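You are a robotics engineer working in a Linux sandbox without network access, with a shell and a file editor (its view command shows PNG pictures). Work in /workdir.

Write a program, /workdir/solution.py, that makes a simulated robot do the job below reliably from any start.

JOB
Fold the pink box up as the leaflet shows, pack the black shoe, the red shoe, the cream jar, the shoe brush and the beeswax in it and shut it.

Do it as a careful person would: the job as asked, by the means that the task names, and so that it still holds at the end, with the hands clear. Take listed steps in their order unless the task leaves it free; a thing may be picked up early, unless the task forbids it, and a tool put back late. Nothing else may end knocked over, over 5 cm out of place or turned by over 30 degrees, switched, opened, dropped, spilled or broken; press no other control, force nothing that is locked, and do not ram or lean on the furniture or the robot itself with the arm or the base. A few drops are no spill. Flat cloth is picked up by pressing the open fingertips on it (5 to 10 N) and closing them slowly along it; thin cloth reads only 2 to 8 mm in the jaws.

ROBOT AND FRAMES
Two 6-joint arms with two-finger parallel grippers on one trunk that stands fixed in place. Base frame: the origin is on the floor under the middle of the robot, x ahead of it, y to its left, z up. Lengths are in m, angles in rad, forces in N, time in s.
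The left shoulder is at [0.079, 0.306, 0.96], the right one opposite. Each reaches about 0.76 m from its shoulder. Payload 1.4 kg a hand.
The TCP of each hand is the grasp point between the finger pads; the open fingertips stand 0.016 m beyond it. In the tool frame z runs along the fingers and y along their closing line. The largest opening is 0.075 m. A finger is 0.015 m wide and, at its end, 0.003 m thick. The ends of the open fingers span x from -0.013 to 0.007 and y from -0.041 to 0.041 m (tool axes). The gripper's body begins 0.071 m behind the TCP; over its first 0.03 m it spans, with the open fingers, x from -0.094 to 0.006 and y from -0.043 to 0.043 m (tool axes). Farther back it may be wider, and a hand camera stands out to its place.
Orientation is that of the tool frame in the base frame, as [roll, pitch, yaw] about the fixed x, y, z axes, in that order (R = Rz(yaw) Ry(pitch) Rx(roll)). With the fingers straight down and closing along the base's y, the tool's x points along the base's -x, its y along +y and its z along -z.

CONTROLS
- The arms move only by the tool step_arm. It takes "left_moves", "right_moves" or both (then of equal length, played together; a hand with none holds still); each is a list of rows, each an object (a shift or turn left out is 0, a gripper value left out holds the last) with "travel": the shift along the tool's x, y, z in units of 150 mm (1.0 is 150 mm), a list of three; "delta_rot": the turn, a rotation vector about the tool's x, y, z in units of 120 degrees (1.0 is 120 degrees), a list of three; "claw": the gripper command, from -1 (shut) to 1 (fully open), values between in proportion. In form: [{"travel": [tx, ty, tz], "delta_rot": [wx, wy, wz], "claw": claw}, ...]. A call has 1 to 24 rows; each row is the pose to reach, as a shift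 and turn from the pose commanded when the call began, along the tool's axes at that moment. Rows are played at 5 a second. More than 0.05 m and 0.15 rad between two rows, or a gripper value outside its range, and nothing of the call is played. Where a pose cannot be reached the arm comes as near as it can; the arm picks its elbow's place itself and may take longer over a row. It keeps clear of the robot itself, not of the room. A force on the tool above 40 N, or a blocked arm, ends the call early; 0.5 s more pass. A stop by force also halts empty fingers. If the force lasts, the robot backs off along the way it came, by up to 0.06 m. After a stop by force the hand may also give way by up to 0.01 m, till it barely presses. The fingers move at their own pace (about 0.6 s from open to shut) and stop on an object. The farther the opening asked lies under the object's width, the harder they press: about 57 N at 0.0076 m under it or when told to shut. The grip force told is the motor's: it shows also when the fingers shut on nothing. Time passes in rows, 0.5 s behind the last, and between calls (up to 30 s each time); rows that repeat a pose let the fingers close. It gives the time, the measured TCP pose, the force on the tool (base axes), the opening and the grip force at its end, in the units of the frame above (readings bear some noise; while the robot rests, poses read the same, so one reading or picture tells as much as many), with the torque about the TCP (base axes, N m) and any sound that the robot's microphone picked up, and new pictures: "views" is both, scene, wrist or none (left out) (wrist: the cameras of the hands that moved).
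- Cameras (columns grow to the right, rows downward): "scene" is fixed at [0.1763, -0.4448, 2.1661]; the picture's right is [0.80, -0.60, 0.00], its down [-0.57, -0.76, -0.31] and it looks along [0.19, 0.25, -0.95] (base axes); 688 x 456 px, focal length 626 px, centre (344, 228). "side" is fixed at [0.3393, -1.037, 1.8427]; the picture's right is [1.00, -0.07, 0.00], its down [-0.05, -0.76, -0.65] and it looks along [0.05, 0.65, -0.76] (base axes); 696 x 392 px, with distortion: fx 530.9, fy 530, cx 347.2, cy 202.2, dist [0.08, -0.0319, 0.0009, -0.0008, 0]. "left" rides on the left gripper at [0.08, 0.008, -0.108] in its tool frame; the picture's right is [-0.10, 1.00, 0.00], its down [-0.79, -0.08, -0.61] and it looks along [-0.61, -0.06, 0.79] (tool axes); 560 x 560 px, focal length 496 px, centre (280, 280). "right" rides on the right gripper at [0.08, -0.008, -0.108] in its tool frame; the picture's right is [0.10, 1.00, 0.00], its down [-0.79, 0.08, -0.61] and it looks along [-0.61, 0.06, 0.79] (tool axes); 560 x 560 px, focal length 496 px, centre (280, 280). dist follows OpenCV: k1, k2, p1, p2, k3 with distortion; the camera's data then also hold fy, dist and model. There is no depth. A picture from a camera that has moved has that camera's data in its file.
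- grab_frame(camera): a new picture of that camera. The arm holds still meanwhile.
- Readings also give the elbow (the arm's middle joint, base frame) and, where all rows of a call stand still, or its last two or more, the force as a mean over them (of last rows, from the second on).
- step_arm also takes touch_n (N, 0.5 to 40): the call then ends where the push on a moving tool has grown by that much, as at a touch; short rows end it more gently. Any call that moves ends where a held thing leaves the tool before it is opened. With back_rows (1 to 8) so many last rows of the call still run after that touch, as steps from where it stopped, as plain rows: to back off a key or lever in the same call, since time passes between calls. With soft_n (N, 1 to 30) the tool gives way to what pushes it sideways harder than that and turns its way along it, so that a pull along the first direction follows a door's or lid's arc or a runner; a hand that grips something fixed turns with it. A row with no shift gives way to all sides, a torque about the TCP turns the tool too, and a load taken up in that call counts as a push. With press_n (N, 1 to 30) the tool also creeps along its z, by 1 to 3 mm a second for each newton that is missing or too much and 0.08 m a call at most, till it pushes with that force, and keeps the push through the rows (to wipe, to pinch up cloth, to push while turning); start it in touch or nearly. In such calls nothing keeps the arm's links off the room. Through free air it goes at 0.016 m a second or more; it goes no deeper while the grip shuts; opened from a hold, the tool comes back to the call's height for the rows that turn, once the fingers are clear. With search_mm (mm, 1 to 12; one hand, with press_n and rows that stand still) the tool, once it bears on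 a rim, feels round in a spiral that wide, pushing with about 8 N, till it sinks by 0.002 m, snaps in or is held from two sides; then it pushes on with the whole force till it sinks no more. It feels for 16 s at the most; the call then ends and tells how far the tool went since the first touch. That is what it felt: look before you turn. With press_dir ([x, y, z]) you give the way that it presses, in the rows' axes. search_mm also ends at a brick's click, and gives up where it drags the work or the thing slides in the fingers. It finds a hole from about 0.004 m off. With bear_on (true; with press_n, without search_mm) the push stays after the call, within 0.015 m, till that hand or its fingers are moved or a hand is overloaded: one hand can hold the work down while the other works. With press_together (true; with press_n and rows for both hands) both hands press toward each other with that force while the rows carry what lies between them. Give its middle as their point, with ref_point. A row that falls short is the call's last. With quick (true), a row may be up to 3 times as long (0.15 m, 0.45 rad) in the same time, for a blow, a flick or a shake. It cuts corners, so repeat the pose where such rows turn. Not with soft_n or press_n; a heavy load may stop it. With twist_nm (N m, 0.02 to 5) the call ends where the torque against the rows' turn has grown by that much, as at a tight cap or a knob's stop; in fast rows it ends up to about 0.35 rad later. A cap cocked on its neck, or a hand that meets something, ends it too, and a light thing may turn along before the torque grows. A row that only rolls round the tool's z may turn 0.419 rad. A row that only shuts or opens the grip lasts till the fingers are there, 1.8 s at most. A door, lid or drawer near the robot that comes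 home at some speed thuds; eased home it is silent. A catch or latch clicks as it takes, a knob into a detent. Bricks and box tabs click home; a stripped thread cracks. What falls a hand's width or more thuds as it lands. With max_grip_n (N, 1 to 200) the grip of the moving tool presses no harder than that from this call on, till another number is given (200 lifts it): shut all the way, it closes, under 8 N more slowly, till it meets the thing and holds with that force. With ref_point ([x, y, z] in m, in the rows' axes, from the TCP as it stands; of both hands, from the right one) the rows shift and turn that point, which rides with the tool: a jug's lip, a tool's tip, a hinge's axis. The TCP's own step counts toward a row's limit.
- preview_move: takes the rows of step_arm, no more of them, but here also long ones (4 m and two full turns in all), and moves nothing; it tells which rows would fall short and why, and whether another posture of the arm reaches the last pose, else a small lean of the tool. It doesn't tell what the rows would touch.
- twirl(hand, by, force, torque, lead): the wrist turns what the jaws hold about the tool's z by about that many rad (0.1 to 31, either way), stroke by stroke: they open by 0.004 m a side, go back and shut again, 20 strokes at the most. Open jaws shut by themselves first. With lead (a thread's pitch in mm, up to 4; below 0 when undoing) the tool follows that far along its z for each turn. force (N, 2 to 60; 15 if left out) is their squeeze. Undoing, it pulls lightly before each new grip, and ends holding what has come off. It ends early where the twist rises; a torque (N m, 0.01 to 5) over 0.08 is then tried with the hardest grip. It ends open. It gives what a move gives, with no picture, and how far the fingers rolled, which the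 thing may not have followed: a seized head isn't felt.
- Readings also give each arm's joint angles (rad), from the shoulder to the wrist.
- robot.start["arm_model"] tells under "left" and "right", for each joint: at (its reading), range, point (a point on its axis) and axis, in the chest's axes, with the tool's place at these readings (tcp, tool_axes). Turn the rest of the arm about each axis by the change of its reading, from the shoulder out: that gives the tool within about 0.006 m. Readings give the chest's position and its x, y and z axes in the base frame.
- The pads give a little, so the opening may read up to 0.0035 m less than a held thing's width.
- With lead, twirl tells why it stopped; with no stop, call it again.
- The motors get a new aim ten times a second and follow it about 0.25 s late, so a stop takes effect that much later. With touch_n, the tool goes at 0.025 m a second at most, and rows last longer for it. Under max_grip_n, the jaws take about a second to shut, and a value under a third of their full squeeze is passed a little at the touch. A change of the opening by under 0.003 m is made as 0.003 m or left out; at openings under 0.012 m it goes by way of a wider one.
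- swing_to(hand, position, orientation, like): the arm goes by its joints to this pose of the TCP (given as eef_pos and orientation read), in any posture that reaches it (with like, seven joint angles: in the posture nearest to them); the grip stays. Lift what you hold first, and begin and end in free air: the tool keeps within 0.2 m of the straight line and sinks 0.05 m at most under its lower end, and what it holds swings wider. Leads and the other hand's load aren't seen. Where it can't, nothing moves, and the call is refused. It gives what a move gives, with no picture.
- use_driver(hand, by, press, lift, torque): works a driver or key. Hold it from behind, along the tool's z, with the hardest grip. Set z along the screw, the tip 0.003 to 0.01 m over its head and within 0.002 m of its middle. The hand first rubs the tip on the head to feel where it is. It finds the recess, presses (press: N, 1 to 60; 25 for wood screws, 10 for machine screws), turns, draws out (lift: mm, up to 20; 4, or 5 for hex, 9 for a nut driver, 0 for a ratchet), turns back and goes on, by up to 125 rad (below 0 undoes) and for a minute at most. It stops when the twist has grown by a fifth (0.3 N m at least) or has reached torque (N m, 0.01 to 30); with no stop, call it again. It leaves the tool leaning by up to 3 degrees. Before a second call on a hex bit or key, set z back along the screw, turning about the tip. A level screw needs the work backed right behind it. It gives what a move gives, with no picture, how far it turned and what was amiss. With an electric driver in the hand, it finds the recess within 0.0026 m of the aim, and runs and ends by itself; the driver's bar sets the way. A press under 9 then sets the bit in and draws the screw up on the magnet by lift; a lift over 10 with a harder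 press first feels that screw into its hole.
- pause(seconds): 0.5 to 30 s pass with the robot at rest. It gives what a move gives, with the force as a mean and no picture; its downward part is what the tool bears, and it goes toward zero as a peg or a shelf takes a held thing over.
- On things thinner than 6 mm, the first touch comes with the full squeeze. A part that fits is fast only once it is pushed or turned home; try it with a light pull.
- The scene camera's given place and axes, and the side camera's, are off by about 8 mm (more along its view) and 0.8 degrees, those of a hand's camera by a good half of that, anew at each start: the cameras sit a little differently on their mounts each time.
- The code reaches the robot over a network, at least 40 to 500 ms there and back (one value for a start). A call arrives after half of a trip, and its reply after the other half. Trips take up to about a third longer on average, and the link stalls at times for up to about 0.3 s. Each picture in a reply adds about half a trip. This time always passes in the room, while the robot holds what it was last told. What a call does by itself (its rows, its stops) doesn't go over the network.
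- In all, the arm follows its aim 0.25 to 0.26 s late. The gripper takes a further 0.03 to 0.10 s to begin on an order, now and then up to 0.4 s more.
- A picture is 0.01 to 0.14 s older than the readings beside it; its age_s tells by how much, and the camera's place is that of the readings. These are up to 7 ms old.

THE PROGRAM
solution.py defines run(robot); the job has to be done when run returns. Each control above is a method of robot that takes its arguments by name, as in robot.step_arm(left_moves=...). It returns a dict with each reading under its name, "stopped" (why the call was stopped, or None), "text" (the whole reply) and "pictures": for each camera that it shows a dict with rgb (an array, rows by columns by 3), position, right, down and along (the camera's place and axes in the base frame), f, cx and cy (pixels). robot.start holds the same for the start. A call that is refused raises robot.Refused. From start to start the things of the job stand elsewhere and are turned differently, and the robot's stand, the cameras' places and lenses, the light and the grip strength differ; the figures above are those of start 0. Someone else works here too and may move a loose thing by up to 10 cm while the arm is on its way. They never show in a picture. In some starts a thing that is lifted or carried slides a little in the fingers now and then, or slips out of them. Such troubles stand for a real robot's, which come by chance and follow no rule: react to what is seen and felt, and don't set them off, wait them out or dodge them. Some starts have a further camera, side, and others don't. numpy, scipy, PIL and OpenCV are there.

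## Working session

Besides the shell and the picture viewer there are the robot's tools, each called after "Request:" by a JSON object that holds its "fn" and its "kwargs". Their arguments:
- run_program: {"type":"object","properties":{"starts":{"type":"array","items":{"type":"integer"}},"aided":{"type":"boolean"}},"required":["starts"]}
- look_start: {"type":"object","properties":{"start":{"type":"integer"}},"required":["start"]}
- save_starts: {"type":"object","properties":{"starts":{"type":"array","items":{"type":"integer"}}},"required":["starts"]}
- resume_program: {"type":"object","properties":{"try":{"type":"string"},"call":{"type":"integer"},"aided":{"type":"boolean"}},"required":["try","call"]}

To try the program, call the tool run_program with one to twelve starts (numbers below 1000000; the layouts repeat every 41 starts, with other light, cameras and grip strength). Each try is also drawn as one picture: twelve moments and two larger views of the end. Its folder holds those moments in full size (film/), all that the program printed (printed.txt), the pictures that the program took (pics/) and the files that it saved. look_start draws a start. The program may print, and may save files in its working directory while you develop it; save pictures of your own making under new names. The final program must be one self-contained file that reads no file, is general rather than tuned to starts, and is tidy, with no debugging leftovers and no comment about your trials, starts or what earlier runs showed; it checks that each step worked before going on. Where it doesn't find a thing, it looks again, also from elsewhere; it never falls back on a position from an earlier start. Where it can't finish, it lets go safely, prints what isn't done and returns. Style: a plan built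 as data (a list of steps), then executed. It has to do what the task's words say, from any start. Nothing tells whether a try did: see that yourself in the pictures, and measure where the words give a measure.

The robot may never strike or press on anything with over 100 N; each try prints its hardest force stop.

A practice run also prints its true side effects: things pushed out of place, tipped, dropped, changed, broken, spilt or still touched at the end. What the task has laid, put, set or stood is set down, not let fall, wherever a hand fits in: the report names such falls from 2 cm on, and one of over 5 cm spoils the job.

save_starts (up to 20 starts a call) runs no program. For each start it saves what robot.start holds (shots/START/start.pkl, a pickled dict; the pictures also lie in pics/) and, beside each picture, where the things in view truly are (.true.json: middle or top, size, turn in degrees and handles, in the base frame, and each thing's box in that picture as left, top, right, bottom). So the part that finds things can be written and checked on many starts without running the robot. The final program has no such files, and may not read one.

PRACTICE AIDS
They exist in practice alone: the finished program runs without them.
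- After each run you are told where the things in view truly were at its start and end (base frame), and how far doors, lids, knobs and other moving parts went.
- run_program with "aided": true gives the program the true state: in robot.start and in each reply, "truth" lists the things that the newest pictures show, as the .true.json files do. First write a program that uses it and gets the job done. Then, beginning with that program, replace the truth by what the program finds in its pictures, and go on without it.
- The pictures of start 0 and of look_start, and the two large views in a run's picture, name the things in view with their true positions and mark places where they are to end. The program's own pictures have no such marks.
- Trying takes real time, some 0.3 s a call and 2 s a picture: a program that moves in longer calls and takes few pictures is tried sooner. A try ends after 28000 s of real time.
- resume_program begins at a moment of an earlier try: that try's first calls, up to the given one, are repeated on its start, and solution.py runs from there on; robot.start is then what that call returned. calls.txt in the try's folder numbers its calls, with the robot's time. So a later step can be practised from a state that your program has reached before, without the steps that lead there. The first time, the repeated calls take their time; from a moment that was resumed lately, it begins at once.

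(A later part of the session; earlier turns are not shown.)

```bash
cd /workdir; cat src/d_see.py src/d_things.py
```

```text
# ---------------------------------------------------------------- seeing

# One finger's outline as its hand camera sees it (tool axes, y counted from the pad).
FINGER = np.array([(-34.28, 0, -24), (-6.22, 0, 15.04), (6.55, 0, 15.04), (6.55, 2.73, 15.04),
                   (6.55, 7.46, -11.94), (6.55, 15.39, -31)])
FINGER_SAMPLES = ((0.05, 0.93, 14), (0.2, 0.8, 4), (0.35, 0.65, 3), (0.12, 0.85, 8), (0.12, 0.9, 10))


class View:
    """One picture, with what the robot read when it was taken."""

    def __init__(self, camera, picture, arm=None):
        self.camera, self.focal = camera, picture["f"]
        self.centre = np.array([picture["cx"], picture["cy"]], float)
        axes = Rotation.from_matrix(np.c_[picture["right"], picture["down"], picture["along"]]).as_matrix()
        self.mount = pose_of(axes, np.array(picture["position"]) * 1000)
        if arm:
            self.mount = inverse(arm.read_pose()) @ self.mount
            self.joints, self.gap = arm.bent_joints(), arm.gap()
        self.rgb = cv2.GaussianBlur(picture["rgb"].astype(np.float32), (0, 0), 0.8)
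        red, green, blue = np.moveaxis(self.rgb, 2, 0)
        self.bright = self.rgb.max(2)
        self.redness, self.blueness = (red - green) / (red + green + 10), (blue - green) / (blue + green + 10)
        lit = np.percentile(self.bright[:len(red) * 2 // 3], 70)
        self.clear = cv2.erode((self.bright > 0.45 * lit).astype(np.uint8), np.ones((5, 5))) > 0
        card = self.clear & (self.redness > 0.1) & (self.redness < 0.24) & (self.blueness > -0.05)
        self.card_redness = np.median(self.redness[card]) if card.sum() > 300 else 0.16
        self.pink = np.clip((self.redness - self.card_redness) / 0.16 + 1, -0.2, 1.2)
        self.clear &= (self.redness < self.card_redness + 0.14) & ((self.pink < 0.4) | (self.blueness > -0.08))

    def pixels(self, points):
        """Where points, given in the camera's frame, fall in the picture."""
        return points[..., :2] / np.maximum(points[..., 2:], 5) * self.focal + self.centre

    def hull(self, points):
        return cv2.convexHull(np.round(np.clip(self.pixels(points), -9000, 9000)).astype(np.int32))

    def card_votes(self):
        return cv2.GaussianBlur(np.where(self.clear, np.clip(2 * self.pink - 1, -1, 1), 0).astype(np.float32), (0, 0), 1.5)

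    def tints(self):
        """Each pixel's redness, yellowness and brightness against the table's."""
        plain = self.clear & (abs(self.redness) < 0.06) & (abs(self.blueness + 0.03) < 0.06)
        plain &= self.bright >= np.percentile(self.bright[plain], 40) if plain.any() else True
        rgb = self.rgb / (np.median(self.rgb[plain], 0) if plain.sum() > 500 else np.median(self.bright))
        red, green, blue = np.moveaxis(rgb, 2, 0)
        return np.dstack([(red - green) / (red + green + 0.05), (green - blue) / (green + blue + 0.05), rgb.max(2)])

    def unhidden(self):
        """For each pixel, 0 where the camera's own hand hides the table, and else 1."""
        hidden = np.zeros(self.bright.shape, np.uint8)
        if self.camera in HANDS:
            finger = np.r_[FINGER, [(-94, 0, -40), (-94, 24, -40), (6.6, 24, -40), (6.6, 24, -70)]] + (0, self.gap / 2, 0)
            for part in (finger, finger * (1, -1, 1), grid((-120, 8), (-70, 70), (-56, -70))):
                cv2.fillConvexPoly(hidden, self.hull(apply(inverse(self.mount), part)), 1)
        return 1 - ((cv2.dilate(hidden, np.ones((61, 61))) > 0) & (self.tints[..., 2] < 0.55)).astype(np.float32)

    @functools.lru_cache(8)
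    def votes(self, colour):
        """For each pixel that shows the table, 1 where it has a colour and -1 where it has not."""
        low, high = np.array(colour, np.float32).T
        return np.clip(np.minimum(self.tints - low, high - self.tints) / np.float32([0.02, 0.03, 0.1]), -1, 1).min(2) * self.unhidden


def sample(image, pixels, outside=0.0, order=1):
    return map_coordinates(image, [pixels[..., 1], pixels[..., 0]], order=order, cval=outside, output=np.float32)


def find_edges(image, usable, pixels, normals, reach, least):
    """Along each normal, the offset of the image's steepest fall, and whether there is one."""
    offsets = np.arange(-reach - 2, reach + 2.1, 0.5)
    spots = pixels[:, None] + normals[:, None] * offsets[:, None]
    values, good = sample(image, spots), sample(usable.astype(np.uint8), spots, order=0)
    fall = (values[:, :-6] - values[:, 6:]) * good[:, :-6] * good[:, 6:] * good[:, 3:-3]
    offsets = offsets[3:-3]
    best = np.clip((fall * (1 - 0.3 * abs(offsets) / reach)).argmax(1), 1, len(offsets) - 2)
    before, peak, after = (fall[np.arange(len(best)), best + i] for i in (-1, 0, 1))
    found = (peak > least) & (before > 0) & (after > 0) & (peak >= 0.95 * np.maximum(before, after))
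    return offsets[best] + np.clip(0.25 * (before - after) / np.minimum(before - 2 * peak + after, -1e-6), -0.5, 0.5), found


class World:
    """A Kalman filter over the box's place and creases, the arms' joint offsets and the cameras' mounts."""

    BOX = np.arange(3)
    ANGLE = {name: 3 + i for i, name in enumerate(HINGES)}
    OFFSETS = {"left": np.arange(17, 23), "right": np.arange(23, 29)}
    MOUNT = {"left": np.arange(29, 35), "right": np.arange(35, 41), "scene": np.arange(41, 47)}
    STAND = {"left": np.arange(47, 52), "right": np.arange(52, 57)}
    JITTER = np.arange(57, 63)
    JITTER_SPREAD = [0.7, 0.7, 0.7, 0.12, 0.12, 0.12]

    def __init__(self):
        joints, mount = [1.0, 1.0, 1.0, 3.0, 3.0, 3.0], [4.5, 4.5, 5.0, 0.35, 0.35, 0.35]
        spread = ([50, 50, 20] + [0.05] * len(HINGES) + joints * 2 + mount * 2 + [8, 8, 14, 0.8, 0.8, 0.8]
                  + [8, 5, 4, 0.5, 0.7] * 2 + self.JITTER_SPREAD)
        self.state, self.covariance = np.zeros(len(spread)), np.diag(np.square(spread))
        self.state[0] = 400.0

    def offsets(self, hand):
        return np.radians(self.state[self.OFFSETS[hand]])

    def stand(self, hand, state=None):
        """The small pose by which an arm as a whole stands off its nominal place."""
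        return FOOT[hand] @ nudge(np.r_[(self.state if state is None else state)[self.STAND[hand]], 0]) @ inverse(FOOT[hand])

    def box(self, state=None):
        return box_at(*(self.state if state is None else state)[self.BOX])

    def angle(self, name):
        return self.state[self.ANGLE[name]]

    def angles(self, state=None):
        return {name: (self.state if state is None else state)[i] for name, i in self.ANGLE.items()}

    def panels(self, state=None):
        return unfold(self.box(state), self.angles(state))

    def camera(self, view, state=None):
        state = self.state if state is None else state
        pose = view.mount @ nudge(state[self.MOUNT[view.camera]]) @ nudge(state[self.JITTER])
        if view.camera in HANDS:
            joints = view.joints + np.radians(state[self.OFFSETS[view.camera]])
            pose = self.stand(view.camera, state) @ forward(view.camera, joints) @ pose
        return pose

    def doubt_box(self, shift_by, turn_by):
        self.covariance[self.BOX, self.BOX] += np.square([shift_by, shift_by, turn_by])

    def set_angle(self, name, angle, spread):
        self._reset(self.ANGLE[name], angle, spread)

    def set_box(self, box, shift_by, turn_by):
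        self.state[self.BOX] = place_of(box)
        self.doubt_box(shift_by, turn_by)

    def _reset(self, index, value, spread):
        self.state[index] = value
        self.covariance[index, :] = self.covariance[:, index] = 0
        self.covariance[index, index] = np.square(spread)

    def _fit(self, state, active, measure, reaches):
        """Iterate edge search and a robust Gauss-Newton step; gives the state, its covariance and the last misses."""
        prior, state = np.linalg.inv(self.covariance), state.copy()
        for reach in reaches:
            offset, expected = measure(state, reach)
            misses, slopes = offset(state), np.zeros((0, len(state)))
            if len(misses) < 12:
                return self.state, self.covariance, misses, expected
            slopes = np.zeros((len(misses), len(state)))
            for i in active:
                moved = state.copy()
                moved[i] += 0.01
                slopes[:, i] = (offset(moved) - misses) / 0.01
            scale, step = max(0.7, reach / 5), np.zeros(len(state))
            for _ in range(6):
                weights = 1 / (1 + ((misses + slopes @ step) / scale) ** 2) / (2 * scale) ** 2
                information = prior + slopes.T @ (slopes * weights[:, None])
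                step = -np.linalg.solve(information, slopes.T @ (weights * misses) + prior @ (state - self.state))
            state += step
            misses = misses + slopes @ step
        return state, np.linalg.inv(information), misses, expected

    def _accept(self, state, covariance):
        self.state, self.covariance = state, covariance
        self._reset(self.JITTER, 0.0, self.JITTER_SPREAD)

    def see_fingers(self, view):
        """Calibrate a hand camera's mount from the outline of its own fingers."""
        points = np.concatenate([FINGER[i] + np.linspace(*shares)[:, None] * (FINGER[i + 1] - FINGER[i])
                                 for i, shares in enumerate(FINGER_SAMPLES)]) + (0, view.gap / 2, 0)
        along = np.concatenate([np.tile(unit(FINGER[i + 1] - FINGER[i]), (shares[2], 1))
                                for i, shares in enumerate(FINGER_SAMPLES)])
        points, along = np.r_[points, points * (1, -1, 1)], np.r_[along, -along * (1, -1, 1)]
        index = self.MOUNT[view.camera]

        def pixels(state, at):
            return view.pixels(apply(inverse(view.mount @ nudge(state[index])), at))

        def measure(state, reach):
            start = pixels(state, points)
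            normals = unit(pixels(state, points + along) - start) @ [[0, -1], [1, 0]]
            offsets, found = find_edges(-view.bright, view.bright >= 0, start, normals, reach, 25)
            edges = start + normals * offsets[:, None]
            return (lambda trial: ((pixels(trial, points) - edges) * normals).sum(1)[found]), len(points)

        state, covariance, misses, expected = self._fit(self.state, index, measure, (35, 25, 12, 8, 5, 3, 3))
        good = (abs(misses) < 0.8).sum() > 0.7 * expected
        if good:
            self._accept(state, covariance)
        return good

    def _outline(self, view, state, free):
        """The rim points that stand against the background: per panel, and all their pixels and outward normals."""
        to_camera = inverse(self.camera(view, state))
        poses = {name: to_camera @ pose for name, pose in self.panels(state).items()}
        covered = np.zeros(view.pink.shape, np.uint8)
        for name, pose in poses.items():
            cv2.fillConvexPoly(covered, view.hull(apply(pose, SLABS[name])), 1)
        rims, spots, normals = {}, [], []
        for name, pose in poses.items():
            points, along = RIMS[name]
            eye = inverse(pose)[:3, 3]
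            across = unit(np.cross(along, points - eye))
            across *= np.sign((across * np.cross(along, (0, 0, 1))).sum(1))[:, None]
            points = points + np.sign(across[:, 2:]) * (0, 0, CARD / 2)
            seen = apply(pose, points)
            spot = view.pixels(seen)
            normal = unit(view.pixels(apply(pose, points + along)) - spot) @ [[0, -1], [1, 0]]
            normal *= np.sign(((view.pixels(apply(pose, points + across)) - spot) * normal).sum(1))[:, None]
            keep = seen[:, 2] > 30
            for distance in (2, (2 + free) / 2, free):
                keep &= sample(covered, spot + normal * distance, 1, 0) == 0
            rims[name] = points[keep]
            spots.append(spot[keep])
            normals.append(normal[keep])
        return rims, np.concatenate(spots), np.concatenate(normals)

    def see_box(self, view, start=None, wider=()):
        """Fit the box's outline; gives the share of the outline in view that matches, and takes a good fit over."""
        reaches = wider + ((14, 8, 5, 3, 3) if view.camera in HANDS else (5, 4, 3, 2, 2))

        def measure(state, reach):
            rims, spots, normals = self._outline(view, state, reach + 3)
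            offsets, found = find_edges(view.pink, view.clear, spots, normals, reach, 0.3)
            edges = spots + normals * offsets[:, None]

            def offset(trial):
                to_camera, poses = inverse(self.camera(view, trial)), self.panels(trial)
                seen = np.concatenate([apply(to_camera @ poses[name], points) for name, points in rims.items()])
                return ((view.pixels(seen) - edges) * normals).sum(1)[found]

            clear = view.clear.astype(np.uint8)
            return offset, (sample(clear, spots + 4 * normals, 0, 0) * sample(clear, spots - 4 * normals, 0, 0)).sum()

        loose = [i for i in self.ANGLE.values() if self.covariance[i, i] > 0.01]
        active = np.r_[self.BOX, loose, self.OFFSETS.get(view.camera, []), self.STAND.get(view.camera, []),
                       self.MOUNT[view.camera], self.JITTER].astype(int)
        state, covariance, misses, expected = self._fit(self.state if start is None else start, active, measure, reaches)
        share = (abs(misses) < 1.3).sum() / max(expected, 30)
        if share > 0.6:
            self._accept(state, covariance)
        return share

    def search_angles(self, view):
        """Give the creases that are much in doubt the angles with which the box covers the picture's pink best."""
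        loose = [i for i in self.ANGLE.values() if self.covariance[i, i] > 8 ** 2]
        to_camera, state = inverse(self.camera(view)), self.state.copy()

        def suits(angles):
            state[loose] = angles
            covered = np.zeros(view.pink.shape, np.uint8)
            for name, pose in self.panels(state).items():
                cv2.fillConvexPoly(covered, view.hull(apply(to_camera @ pose, SLABS[name])), 1)
            return view.card_votes[covered > 0].sum() - 4 * (np.square(angles - self.state[loose]) / self.covariance[loose, loose]).sum()

        if loose:
            self._reset(loose, max(grid(*[np.arange(0, 96, 3 * len(loose))] * len(loose)), key=suits), 5)

    def search_box(self, view, shift_by, turn_by, start=None, grain=8.0):
        """The state with the box at the place, within the given ranges, where its outline suits the picture best."""
        state = (self.state if start is None else start).copy()
        poses, box = self.panels(state), self.box(state)
        camera = self.camera(view, state)
        wide = View.__new__(View)
        wide.focal, wide.centre, wide.pink = 300.0, np.array([450.0, 450.0]), np.zeros((900, 900))
        wide.camera, wide.mount, wide.joints = view.camera, view.mount, getattr(view, "joints", None)
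        rims, spots, normals = self._outline(wide, state, 8)
        points = np.concatenate([apply(poses[name], rim) for name, rim in rims.items()])
        outward = np.c_[normals, np.zeros(len(normals))] @ camera[:3, :3].T
        points, outward = points[::3], outward[::3]
        probes = apply(inverse(box), np.concatenate([points + outward * grain * k for k in (-0.7, -2, 0.7, 2)]))
        signs = np.repeat([1, 1, -1, -1], len(points))
        steps = np.arange(-(shift_by // grain), shift_by // grain + 1) * grain
        shifts = np.array([(x, y, 0) for x in steps for y in steps])
        to_camera, best = inverse(camera), (-np.inf, None)
        for turn in np.arange(-(turn_by // (grain / 2)), turn_by // (grain / 2) + 1) * grain / 2:
            seen = apply(to_camera @ box @ rz(turn), probes) + (shifts @ to_camera[:3, :3].T)[:, None]
            scores = sample(view.card_votes, view.pixels(seen), order=0) @ signs
            if scores.max() > best[0]:
                best = scores.max(), (*shifts[scores.argmax(), :2], turn)
        state[self.BOX] += best[1]
        return state


# ---------------------------------------------------------------- seeing the table and what stands on it

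def _prism(outline, *heights):
    return [(x, y, z) for x, y in outline for z in heights]


def _oblong(half_length, half_width):
    return [(half_length, half_width), (-half_length, half_width), (-half_length, -half_width), (half_length, -half_width)]


def _circle(radius):
    return [(radius * cos(angle), radius * sin(angle)) for angle in range(0, 360, 15)]


def _symmetric(half):
    return half + [(x, -y) for x, y in half]


# A colour is ranges of redness, yellowness and brightness, against the table's.
SHOE = (_prism([(-54, 6), (-44, 13), (20, 19), (42, 12), (56, -3), (44, -18), (24, -22), (-44, -12), (-54, -6)], 3, 12)
        + _prism(_symmetric([(-57, 3), (-45, 13), (5, 14), (32, 4)]), 27))
INSOLE = (((0.01, 0.14), (-0.09, 0.06), (0.55, 9)),
          [_prism(_symmetric([(-54, 7), (-44, 14), (-14, 15)]), 27), _prism(_symmetric([(-8, 15), (3, 12), (14, 7)]), 27)])
LABEL = (((-0.06, 0.09), (-0.1, 0.1), (0.5, 9)), [_prism(_circle(17), 30)])

# Each thing's telling colour, the part that has it, the patches on top that have another, and its symmetry in degrees.
LOOKS = {"black shoe": (((-1, 0.1), (-1, 1), (-1, 0.56)), SHOE, INSOLE, 360),
         "red shoe": (((0.26, 1), (-0.2, 0.15), (0.1, 9)), SHOE, INSOLE, 360),
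         "cream jar": (((-0.1, 0.25), (0.065, 1), (0.15, 9)), _prism(_circle(22), 22, 30), LABEL, 1),
         "shoe brush": (((0.04, 0.2), (0.08, 0.28), (0.4, 9)), _prism(_oblong(42, 13), 12, 25), (None, []), 180),
         "beeswax": (((0, 0.22), (0.27, 1), (0.15, 9)), _prism(_oblong(25, 15), 0, 22), (None, []), 180)}
SURE = {"black shoe": 0.42, "red shoe": 0.4, "cream jar": 0.36, "shoe brush": 0.6, "beeswax": 0.6}     # matches good enough
LIKELY = {name: 0.7 * match for name, match in SURE.items()}                                        # where a thing is expected

# The leaflet leans back; three of its drawings tell its place (up its face, and to the left).
LEAFLET_FACE = ry(-58)
LEAFLET_DRAWINGS = np.array([[(44, 200), (81, 149), (67, 109), (20, 159)], [(43, 80), (86, 21), (69, -26), (13, 33)],
                             [(78, -106), (78, -145), (12, -145), (12, -106)]])
LEAFLET = np.r_[apply(LEAFLET_FACE, grid(np.linspace(0, 297, 16), np.linspace(-212, 212, 22), [0])),
                grid(range(20, 161, 20), (-212, 212), [0])]


def from_above(view, world, image, xs, ys, height=0.0):
    """An image resampled on a level plane over the table, its rows along x."""
    points = np.stack(np.meshgrid(xs, ys, [TABLE + height], indexing="ij"), -1)[:, :, 0]
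    pixels = view.pixels(apply(inverse(world.camera(view)), points)).astype(np.float32)
    return cv2.remap(image, pixels[..., 0], pixels[..., 1], cv2.INTER_LINEAR)


def match_thing(view, world, name, centre, reach, yaws, grain, floor):
    """The best match (0 to 1) of a thing's look round a place, and the thing's pose there."""
    colour, body, (patch_colour, patches), _ = LOOKS[name]
    half, height = int((THINGS[name][0] / 2 + 28) / grain), floor + THINGS[name][2] - 3
    steps = np.arange(-half - reach // grain, half + reach // grain + 1) * grain
    in_view, coloured, pale = (from_above(view, world, image, centre[0] + steps, centre[1] + steps, height)
                               for image in (view.unhidden, view.votes(colour), view.votes(patch_colour or colour)))
    eye = world.camera(view)[:3, 3] - (*centre, TABLE)

    def drawn(points, yaw):
        rays = apply(shift(z=floor) @ rz(yaw), points) - eye
        spots = (eye + rays * (height - eye[2]) / rays[:, 2:])[:, 1::-1] / grain + half
        hull = cv2.convexHull(np.round(16 * spots).astype(np.int32))
        return cv2.fillConvexPoly(np.zeros((2 * half + 1,) * 2, np.uint8), hull, 1, shift=4)

    def share(votes, part):
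        """The share of a part that has the votes, of as much of it as is in view; under half of it is too little."""
        part = (part / part.sum()).astype(np.float32)
        seen = 1 if in_view.all() else np.maximum(cv2.matchTemplate(in_view, part, cv2.TM_CCORR), 0.5)
        return cv2.matchTemplate(votes, part, cv2.TM_CCORR) / seen / 2 + 0.5

    best = (0.0, None)
    for yaw in yaws if (coloured > 0).sum() * grain ** 2 > 100 else ():
        inside, patch = drawn(body, yaw), sum(drawn(patch, yaw) for patch in patches)
        around = (cv2.distanceTransform(1 - inside, cv2.DIST_L2, 3) < 9 / grain) > inside
        scores = share(coloured, inside > patch) * share(-coloured, around) ** 2 * (share(pale, patch) if patches else 1)
        row, column = np.unravel_index(scores.argmax(), scores.shape)
        if scores[row, column] > best[0]:
            best = scores[row, column], shift(centre[0] + steps[half + row], centre[1] + steps[half + column], TABLE + floor) @ rz(yaw)
    return best


def see_thing(view, world, name, centres, reach, floor=0.0):
    """The best match of a thing within reach of some places, and its pose."""
    rough = [match_thing(view, world, name, centre, reach, range(0, LOOKS[name][3], 15), 2.0, floor) for centre in centres]
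    score, pose = max(rough, key=lambda match: match[0])
    if pose is None:
        return score, pose
    x, y, yaw = place_of(pose)
    return match_thing(view, world, name, (x, y), 10, yaw + np.arange(-12, 13, 2), 1.0, floor)


def see_table(view, world):
    """The x of the table's near edge and the y of its left one."""
    xs, ys = np.arange(130, 620, 2.0), np.arange(-500, 560, 2.0)
    redness, yellowness, brightness = np.moveaxis(from_above(view, world, view.tints, xs, ys), 2, 0)
    plain = np.where((abs(redness) < 0.08) & (yellowness < 0.06) & (brightness > 0.05), np.log(brightness + 0.01) + 3 * yellowness, np.nan)
    rises = np.nan_to_num((plain[5:] - plain[:-5])[:, ys < 280]).clip(-0.15, 0.15).sum(1) * (xs[2:-3] < world.box()[0, 3])
    near = xs[2:-3][(rises > 0.5 * rises.max()) & (rises == maximum_filter1d(rises, 9))].max() + 1
    falls = np.nan_to_num((plain[:, :-5] - plain[:, 5:])[xs > near + 10]).clip(-0.15, 0.15).sum(0)
    return near, ys[2:-3][np.argmax(abs(falls) * (ys[2:-3] > 240))] + 1


def see_leaflet(view, world):
    """The leaflet's pose and how well it matches."""
    middles = LEAFLET_DRAWINGS.mean(1, keepdims=True)
    rims = np.concatenate([LEAFLET_DRAWINGS, (LEAFLET_DRAWINGS + np.roll(LEAFLET_DRAWINGS, 1, 1)) / 2], 1) - middles
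    probes = np.concatenate([(middles + rims * scale).reshape(-1, 2) for scale in (0.3, 0.75, 1.25, 1.5)])
    probes, signs = apply(LEAFLET_FACE, np.c_[probes, np.zeros(len(probes))]), np.repeat([1, -1], len(probes) / 2)
    pink, best = np.clip((view.tints[..., 0] - 0.07) / 0.08, 0, 1), np.array([690.0, 0, 0])
    for reach, step in (((200, 320, 36), (8, 10, 4)), ((12, 14, 4), (2, 2, 0.5))):
        places = best + grid(*[np.arange(-most, most + 0.1, each) for most, each in zip(reach, step)])
        scores = sample(pink, view.pixels(apply(inverse(world.camera(view)) @ box_at(*places.T), probes))) @ signs
        best = places[scores.argmax()]
    return box_at(*best), 2 * scores.max() / len(signs)


def see_bystanders(view, world, known):
    """Points on all that is brightly coloured and not near the known points."""
    xs, ys = np.arange(150, 860, 8.0), np.arange(-760, 560, 8.0)
    redness, yellowness, brightness = np.moveaxis(from_above(view, world, view.tints, xs, ys, 28), 2, 0)
    coloured = ((redness > 0.29) | (yellowness > 0.2) | (redness < -0.15)) & (brightness > 0.3)
    spots = grid(xs, ys)[cv2.morphologyEx(coloured.astype(np.uint8), cv2.MORPH_OPEN, np.ones((3, 3))).ravel() > 0]
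    spots = spots[cKDTree(known[:, :2]).query(spots)[0] > 16]
    return np.array([(x, y, TABLE + z) for x, y in spots for z in (2, 28, 55)]).reshape(-1, 3)
```

```bash
cd /workdir; cat src/e_start.py src/f_plan.py
```

```text
# ---------------------------------------------------------------- getting about, looking round and calibrating

EYE = np.array([80.0, 0, -108.0])               # a hand camera's place in the tool
GAZE = unit([-0.39, 0, 0.92])                   # the middle of the part of its picture that the fingers leave free


def upright(hand, point, lean=0.0, tilt=0.0, roll=0.0):
    """The tool's turn over a point: leaning out from the arm's foot, tilted sideways and rolled."""
    return rz(bearing(point[0] - 60, point[1] - 300 * SIDE[hand])) @ ry(-lean) @ rx(tilt) @ rz(roll) @ DOWN


def aimed(turn, target, distance):
    """The tool pose with the given turn whose camera looks at the target."""
    return shift(*(np.asarray(target) - apply(turn, EYE + GAZE * distance))) @ turn


def travel(arm, pose):
    """Go to a pose, high enough for the hand and its load to pass over all that stands on the table."""
    obstacles, best = arm.cell.obstacles(), (-np.inf, None)
    ends = stack([Pose(arm.goal.tool, arm.goal.gap), pose])
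    for level in TABLE + np.array([0, 100, 140, 180, 220, 260, 300]):
        raised = shift(z=np.maximum(level - ends.tool[:, 2, 3], 0)) @ ends.tool
        q = solve(arm.hand, np.array([ends.tool[0], *raised, ends.tool[1]]))
        way = forward(arm.hand, np.concatenate([np.linspace(q[i], q[i + 1], count)[1:] for i, count in enumerate((4, 24, 4))]))
        room = hand_clearance(way, np.full(len(way), OPEN), obstacles)
        if arm.load is not None:
            room = np.minimum(room, cKDTree(obstacles).query(apply(way, arm.load))[0].min(1))
        room = room[np.min(length(way[:, None, :3, 3] - ends.tool[:, :3, 3]), 1) > 15]
        room = min(room.min(initial=ENOUGH), 10 * slack(q[1:3]).min() - 20)
        best = max(best, (room, raised, way), key=lambda option: option[0])
        if room >= ENOUGH:
            break
    if arm.load is not None:
        return arm.move(*map(Pose, best[2]), step=30, turn=7, holding=True)
    up, over = best[1]
    if up[2, 3] > ends.tool[0, 2, 3] + 1:
        arm.move(Pose(up), step=40)
    arm.swing(Pose(over, pose.gap))
    if over[2, 3] > pose.tool[2, 3] + 1:
        arm.move(pose, step=35)


def park(cell, *hands, back=0):
    """Take hands out of the way and out of the scene camera's view."""
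    for hand in hands or HANDS:
        arm, place = cell.arms[hand], (200 - 140 * back, (560 + 40 * back) * SIDE[hand], 990)
        if length(arm.goal.tool[:3, 3] - place) > 30 or arm.goal.gap < OPEN - 3:
            travel(arm, Pose(shift(*place) @ upright(hand, place), OPEN))


def back_off(arm):
    """Set down what the hand holds, let go, and draw the fingers out of whatever they are in."""
    arm.resume()
    if arm.load is not None and arm.gap() > 8:
        drop = apply(arm.goal.tool, arm.load)[:, 2].min() - TABLE
        for _ in range(int(drop / 8) + 1):
            arm.move(Pose(shift(z=-8) @ arm.goal.tool, 0.0))
            if arm.push()[2] < -3:
                break
    arm.load, gap = None, min(arm.gap() + 14, OPEN)
    if arm.goal.tool[2, 3] < TABLE + 200:
        arm.move(*[Pose(arm.goal.tool, gap)] * 3, max_grip_n=200)
        back = arm.goal.tool @ shift(z=-30)
        arm.move(Pose(back), Pose(shift(z=35) @ back), step=10)
        while arm.goal.tool[2, 3] < TABLE + 200:
            arm.move(Pose(shift(z=45) @ arm.goal.tool))


def withdraw(cell):
    """Free both hands and park them, as far as that can be done."""
    steps = [functools.partial(back_off, arm) for arm in cell.arms.values()]
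    for step in steps + [functools.partial(park, cell, hand) for hand in HANDS * 2]:
        with contextlib.suppress(Stuck, cell.robot.Refused):
            step()


def find_box(world, view):
    """Bring the box's place up to date from a picture of the whole table, also if it has been moved."""
    angles = world.state.copy(), world.covariance.copy()
    for reach, turn, grain in ((0, 0, 0), (40, 16, 6), (140, 56, 10), (260, 180, 16)):
        world.state, world.covariance = angles[0].copy(), angles[1].copy()
        world.doubt_box(4, 1.5)
        if reach:
            state = world.search_box(view, 16, 6, world.search_box(view, reach, turn, grain=grain), grain=4)
            world.set_box(world.box(state), 20, 8)
        world.search_angles(view)
        if world.see_box(view) > 0.6:
            return
    world.state, world.covariance = angles
    raise Stuck("the box cannot be made out")


def peek(arm, target, like=None, distance=260):
    """A picture of a spot, taken as steeply as can be and from a pose that is like another one."""
    choices = grid((-10, 5, 20, 35), [0], range(-120, 121, 20))
    poses = stack([Pose(aimed(upright(arm.hand, target, *choice), target, distance), OPEN) for choice in choices])
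    room = sweep(arm, poses, arm.cell.obstacles(), spare=-10)[0]
    expect(room.max() > 5, f"the {arm.hand} hand cannot get a view")
    costs = length(solve(arm.hand, poses.tool) - solve(arm.hand, arm.goal.tool if like is None else like)) + choices[:, 0] / 25
    travel(arm, poses[np.where(room > 5, costs, np.inf).argmin()])
    return arm.cell.look(arm.hand)


def find_thing(cell, view, name):
    """Look for a thing where it was, and then all over the table."""
    tiles = grid(np.arange(cell.near_edge + 90, 800, 180), np.arange(cell.left_edge - 90, -720, -180))
    last = [([cell.things[name][:2, 3]], 20)] if name in cell.things else []
    for centres, reach in last + [(tiles, 94)]:
        score, pose = see_thing(view, cell.world, name, centres, reach)
        if score > SURE[name] and cell.inside_table(pose[:2, 3]) > -5:
            cell.things[name] = pose
            return True
    return False


def look_round(cell, names):
    """Search the table with the hands' cameras, for things that the camera over it does not show."""
    spots = grid(cell.near_edge + np.array([90, 290]), np.arange(cell.left_edge - 90, -640, -200))
    for spot in sorted(spots, key=lambda spot: spot[1]):
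        arm = cell.arms[HANDS[int(spot[1] < 0)]]
        if all(name in cell.things for name in names):
            break
        with contextlib.suppress(Stuck, cell.robot.Refused):
            park(cell, OTHER[arm.hand])
            view = peek(arm, (*spot, TABLE), distance=370)
            for name in names:
                if name not in cell.things:
                    find_thing(cell, view, name)
    park(cell)


def survey(cell, surroundings=False):
    """With the hands parked, see where the box and the loose things are, and if wanted all else."""
    world = cell.world
    park(cell)
    view = cell.look("scene")
    find_box(world, view)
    if surroundings:
        cell.near_edge, cell.left_edge = see_table(view, world)
    missing = [name for name in THINGS if name not in cell.packed and not find_thing(cell, view, name)]
    if surroundings:
        leaflet, match = see_leaflet(view, world)
        expect(match > 0.6, "the leaflet cannot be made out")
        cell.fixtures = apply(leaflet, LEAFLET)
        cell.fixtures = np.r_[cell.fixtures, see_bystanders(view, world, cell.obstacles())]
    unknown = [name for name in missing if name not in cell.things]
    if unknown:
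        park(cell, back=1)
        view = cell.look("scene")
        unknown = [name for name in unknown if not find_thing(cell, view, name)]
    if unknown and all(arm.calibrated for arm in cell.arms.values()):
        look_round(cell, unknown)
    print("  survey", world.state[:3], believed(world), "|", truebox(), hinges(), "missing", missing, thing_errors(cell))  #D


def calibration_views(cell, hand, count):
    """Poses as unlike each other as can be from which the hand's camera sees the blank's rim."""
    arm, box, random = cell.arms[hand], cell.world.box(), np.random.default_rng(len(cell.setbacks))
    corners = apply(box, [(x, y, 0) for x in (-135, 135) for y in (-125, 110, 230)])
    poses = stack([Pose(aimed(upright(hand, target, *random.uniform((-10, -35, -100), (35, 35, 100))), target,
                              random.uniform(250, 330)), OPEN) for target in random.choice(corners, 1500)])
    x, y, z = poses.point().T
    poses = poses[(x > 250) & (x < 500) & (y * SIDE[hand] > -130) & (np.minimum(z, apply(poses.tool, EYE)[:, 2]) > TABLE + 100)]
    poses = poses[sweep(arm, poses, cell.fixtures, spare=-30)[0] > 15]
    joints = arm.plan(poses)[0] * (2, 2, 2, 1.5, 1.5, 0.7)
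    chosen = [np.linalg.norm(joints - joints.mean(0), axis=1).argmin()]
    while len(chosen) < count:
        chosen.append(np.linalg.norm(joints[:, None] - joints[chosen], axis=2).min(1).argmax())
    return [poses[i] for i in chosen]


def calibrate(cell, hand, wanted=7):
    """Learn where an arm's fingers truly are from pictures of them and of the flat blank, which must lie still."""
    arm, world = cell.arms[hand], cell.world
    before, fingers, matched = copy.deepcopy(world), False, 0
    for pose in calibration_views(cell, hand, 2 * wanted):
        try:
            travel(arm, pose)
        except cell.robot.Refused:
            continue
        view = cell.look(hand)
        fingers = fingers or world.see_fingers(view)
        if matched < 2:
            matched += world.see_box(view, world.search_box(view, 48, 8), (30, 20)) > 0.6
        else:
            matched += world.see_box(view) > 0.6
        if fingers and matched >= wanted:
            break
    park(cell, hand)
    after, view = copy.deepcopy(before), cell.look("scene")
    find_box(after, view)
    if not fingers or matched < wanted or (apart(after.box(), before.box()) > (3, 1)).any():
        cell.world = after
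        raise Stuck(f"the {hand} arm's calibration did not come out")
    world.see_box(view)
    arm.calibrated = True


# ---------------------------------------------------------------- arranging the two arms

FINGER_END = 6.3            # half the width of a fingertip
ENOUGH = 22.0               # more room than this is worth nothing
FRONT = family("front wall") + ["left front ear", "right front ear"]


class Way:
    """A way to use one hand on the box. It is laid out in the box's frame, and then given to an arm."""

    cost = 0.0

    def given(self, arm, box):
        way = copy.copy(self)
        way.arm, way.frame = arm, box @ self.frame
        return way

    def follow(self, before, after):
        """Go along with the box when it turns out to be a little elsewhere."""
        self.frame = after @ inverse(before) @ self.frame

    def miss(self):
        """How far the fingertip is from where it was sent, in the base frame."""
        return self.arm.goal.point(self.arm.tool()) - self.arm.goal.point()


class Finger(Way):
    """One finger, steered in the cross-section of a crease: x outward and z up from the hinge line."""

    def __init__(self, frame, sense, pitch, along=0.0):
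        self.frame, self.sense, self.along, self.pitch = frame, sense, along, pitch
        self.cost = abs(pitch) / 8

    def at(self, x, z, lean, gap, force=(0, 0), inner=False):
        """The outer finger's tip, or the inner one's, at a point; lean tips the hand outward."""
        spot = np.array([-FINGER_END * np.sign(self.pitch), self.sense * (gap if inner else -gap) / 2, TIP])
        turn = ry(lean) @ rz(90 * self.sense) @ DOWN @ ry(self.pitch)
        return Pose(self.frame @ shift(x, self.along, z) @ turn @ shift(*-spot), gap,
                    self.frame[:3, :3] @ (force[0], 0, force[1]), spot)

    def place(self):
        return self.arm.goal.point(inverse(self.frame) @ self.arm.tool())[::2]

    def push(self):
        return (self.arm.push() @ self.frame[:3, :3])[::2]


class Hold(Way):
    """Both open fingertips pressing the blank to the table."""

    def __init__(self, spot, roll, lean, force, gap=OPEN):
        self.frame, self.turn = shift(*spot, CARD), rz(roll) @ DOWN @ ry(lean)
        self.spot = np.array([-FINGER_END * np.sign(lean), 0, TIP])
        self.force, self.gap, self.cost = force, gap, abs(lean) / 15

    def at(self, height, share=0.0):
        return Pose(self.frame @ shift(z=height) @ self.turn @ shift(*-self.spot), self.gap,
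                    self.frame[:3, :3] @ self.force * share, self.spot)

    def outline(self):
        return [self.at(65), self.at(32), self.at(0), self.at(0, 1)]


def holds(spots, rolls, force):
    return [Hold(spot, roll + flip, lean, force)
            for spot in spots for roll in rolls for flip in (0, 180) for lean in (-30, -15, 0, 15, 30)]


class Pinch(Way):
    """The jaws hold an upright wall from above."""

    def __init__(self, wall, thickness, roll, lean):
        self.frame, self.wall, self.gap, self.cost = np.eye(4), wall, thickness + 18, abs(lean) / 10
        self.turn = rz(roll) @ DOWN @ ry(lean) @ shift(z=-TIP)

    def at(self, height, share=0.0):
        return Pose(self.frame @ self.wall @ self.turn @ shift(z=-height), self.gap * (1 - share))

    def outline(self):
        return [self.at(55), self.at(28), self.at(0), self.at(0, 1)]


def pinches(walls, thickness):
    return [Pinch(wall, thickness, roll, lean) for wall in walls for roll in (0, 180) for lean in (-30, -15, 0, 15, 30)]


def front_pinches(*places, height=31):
    return pinches([shift(x, -67.4, height) for x in places], 9.6)


def nearby(points, poses, distance):
    places = poses.tool[..., :3, 3].reshape(-1, 3)
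    return points[((points > places.min(0) - distance) & (points < places.max(0) + distance)).all(1)]


def sweep(arm, poses, obstacles, tall=NOTHING, spare=-3):
    """Pose by pose, the room that an arm has, and the balls that it fills: truly, as read and as commanded."""
    world, hand = arm.cell.world, arm.hand
    expected, command, room = arm.plan(poses)
    frames = links(hand, np.stack([expected + world.offsets(hand), expected, command], -2))
    filled = balls(frames, poses.gap[..., None])
    filled[..., 0, :, :] = apply(world.stand(hand), filled[..., 0, :, :])
    tips = apply(poses.tool, np.multiply.outer(poses.gap, [(0, 0.5, 0), (0, -0.5, 0)]) + (0, 0, TIP))
    rooms = [room, 100 - length(frames[6][..., 2, :3, 3] - frames[6][..., 1, :3, 3]),
             (beam_distance(filled[..., ::2, :, :]) - np.maximum(RADII, 8)).min((-1, -2)),
             np.where((tips[..., 2] < TABLE + 3.5) | (poses.force[..., 2:] < -6), arm.cell.inside_table(tips), ENOUGH).min(-1),
             hand_clearance(poses.tool, poses.gap, nearby(obstacles, poses, 220)) + spare]
    tall = np.r_[tall, obstacles[obstacles[:, 2] > TABLE + 70]]
    if len(tall):
        distances = cKDTree(tall).query(filled[..., 0, BEHIND_HAND, :], distance_upper_bound=110)[0]
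        rooms.append((distances - RADII[BEHIND_HAND]).min(-1))
    return np.minimum(np.min(rooms, 0), ENOUGH), filled


def between(these, those):
    """The least room between the balls of two arms: truly, and as the robot reckons when it moves either."""
    these, those = these[..., (0, 2, 1, 2), :, :] - (350, 0, 900), those[..., (0, 1, 2, 2), :, :] - (350, 0, 900)
    these, those = these.astype(np.float32), those.astype(np.float32)
    squares = (these ** 2).sum(-1)[..., None] + (those ** 2).sum(-1)[..., None, :] - 2 * these @ those.swapaxes(-1, -2)
    return (np.sqrt(abs(squares)) - np.maximum(RADII[:, None] + RADII, 10)).min((-1, -2, -3))


class Ways:
    """Those of some ways for which the box itself leaves room. It is given as points, at once or for each pose."""

    def __init__(self, ways, points):
        poses = stack([stack(way.outline()) for way in ways])
        stages = points if isinstance(points, list) else [points] * poses.gap.shape[1]
        room = np.min([hand_clearance(poses.tool[:, i], poses.gap[:, i], stage) + 3 for i, stage in enumerate(stages)], 0)
        room, self.body = np.minimum(room, hand_bottom(poses.tool, poses.gap).min(1)), np.r_[stages[0], stages[-2]]
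        self.ways, self.poses = np.array(ways)[room > 0], poses[room > 0]
        self.room, self.tall = np.minimum(room[room > 0] * 2, ENOUGH), self.body[self.body[:, 2] > 70][::3]

    def open_to(self, arm, box, obstacles, spare=-3):
        """The ways that an arm can go when the box is at a place, as (way, room, balls) and the best first."""
        poses = self.poses.moved(box)
        index = np.flatnonzero(slack(solve(arm.hand, poses.tool)).min(1) > -3)
        if not len(index) or beam_distance(apply(box, self.body[::2])).min(initial=ENOUGH) < 6:
            return []
        room, filled = sweep(arm, poses[index], obstacles, apply(box, self.tall), spare)
        found = zip(self.ways[index], np.minimum(room.min(1), self.room[index]), filled)
        return sorted([option for option in found if option[1] > 0], key=lambda option: option[0].cost - option[1])


def pair_up(arm, box, work, help, least):
    """An arm's best working way, with the best way for the other one to help if that is wanted: (score, ways)."""
    cell, best, helpers = arm.cell, (least, []), None
    other = cell.arms[OTHER[arm.hand]]
    for way, room, filled in work.open_to(arm, box, cell.fixtures):
        if room - way.cost <= best[0]:
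            break
        if help is None:
            return room - way.cost, [way.given(arm, box)]
        helpers = help.open_to(other, box, cell.fixtures) if helpers is None else helpers
        hopes = np.array([min(room, its_room) - way.cost - helper.cost for helper, its_room, _ in helpers])
        for first in range(0, len(helpers), 12):
            group = [i for i in np.argsort(-hopes, kind="stable")[first:first + 12] if hopes[i] > best[0]]
            if not group:
                break
            theirs = np.array([helpers[i][2] for i in group])
            spare = np.minimum(between(filled, theirs[:, -1:]).min(1), between(filled[:1], theirs[:, :-1]).min(1))
            scores = np.minimum(hopes[group], spare - way.cost - [helpers[i][0].cost for i in group])
            if scores.max() > best[0]:
                best = scores.max(), [way.given(arm, box), helpers[group[scores.argmax()]][0].given(other, box)]
    return best


def arrange(cell, phases, box, least):
    """The best score above the least, and the ways, for one hand to work through phases given as (work, help)."""
    best = least, []
    for arm in cell.arms.values():
        score, ways = ENOUGH, []
        for work, help in phases:
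            its_score, its_ways = pair_up(arm, box, work, help, best[0])
            score, ways = min(score, its_score), ways + its_ways
            if not its_ways:
                break
        else:
            best = score, ways
    return best
```

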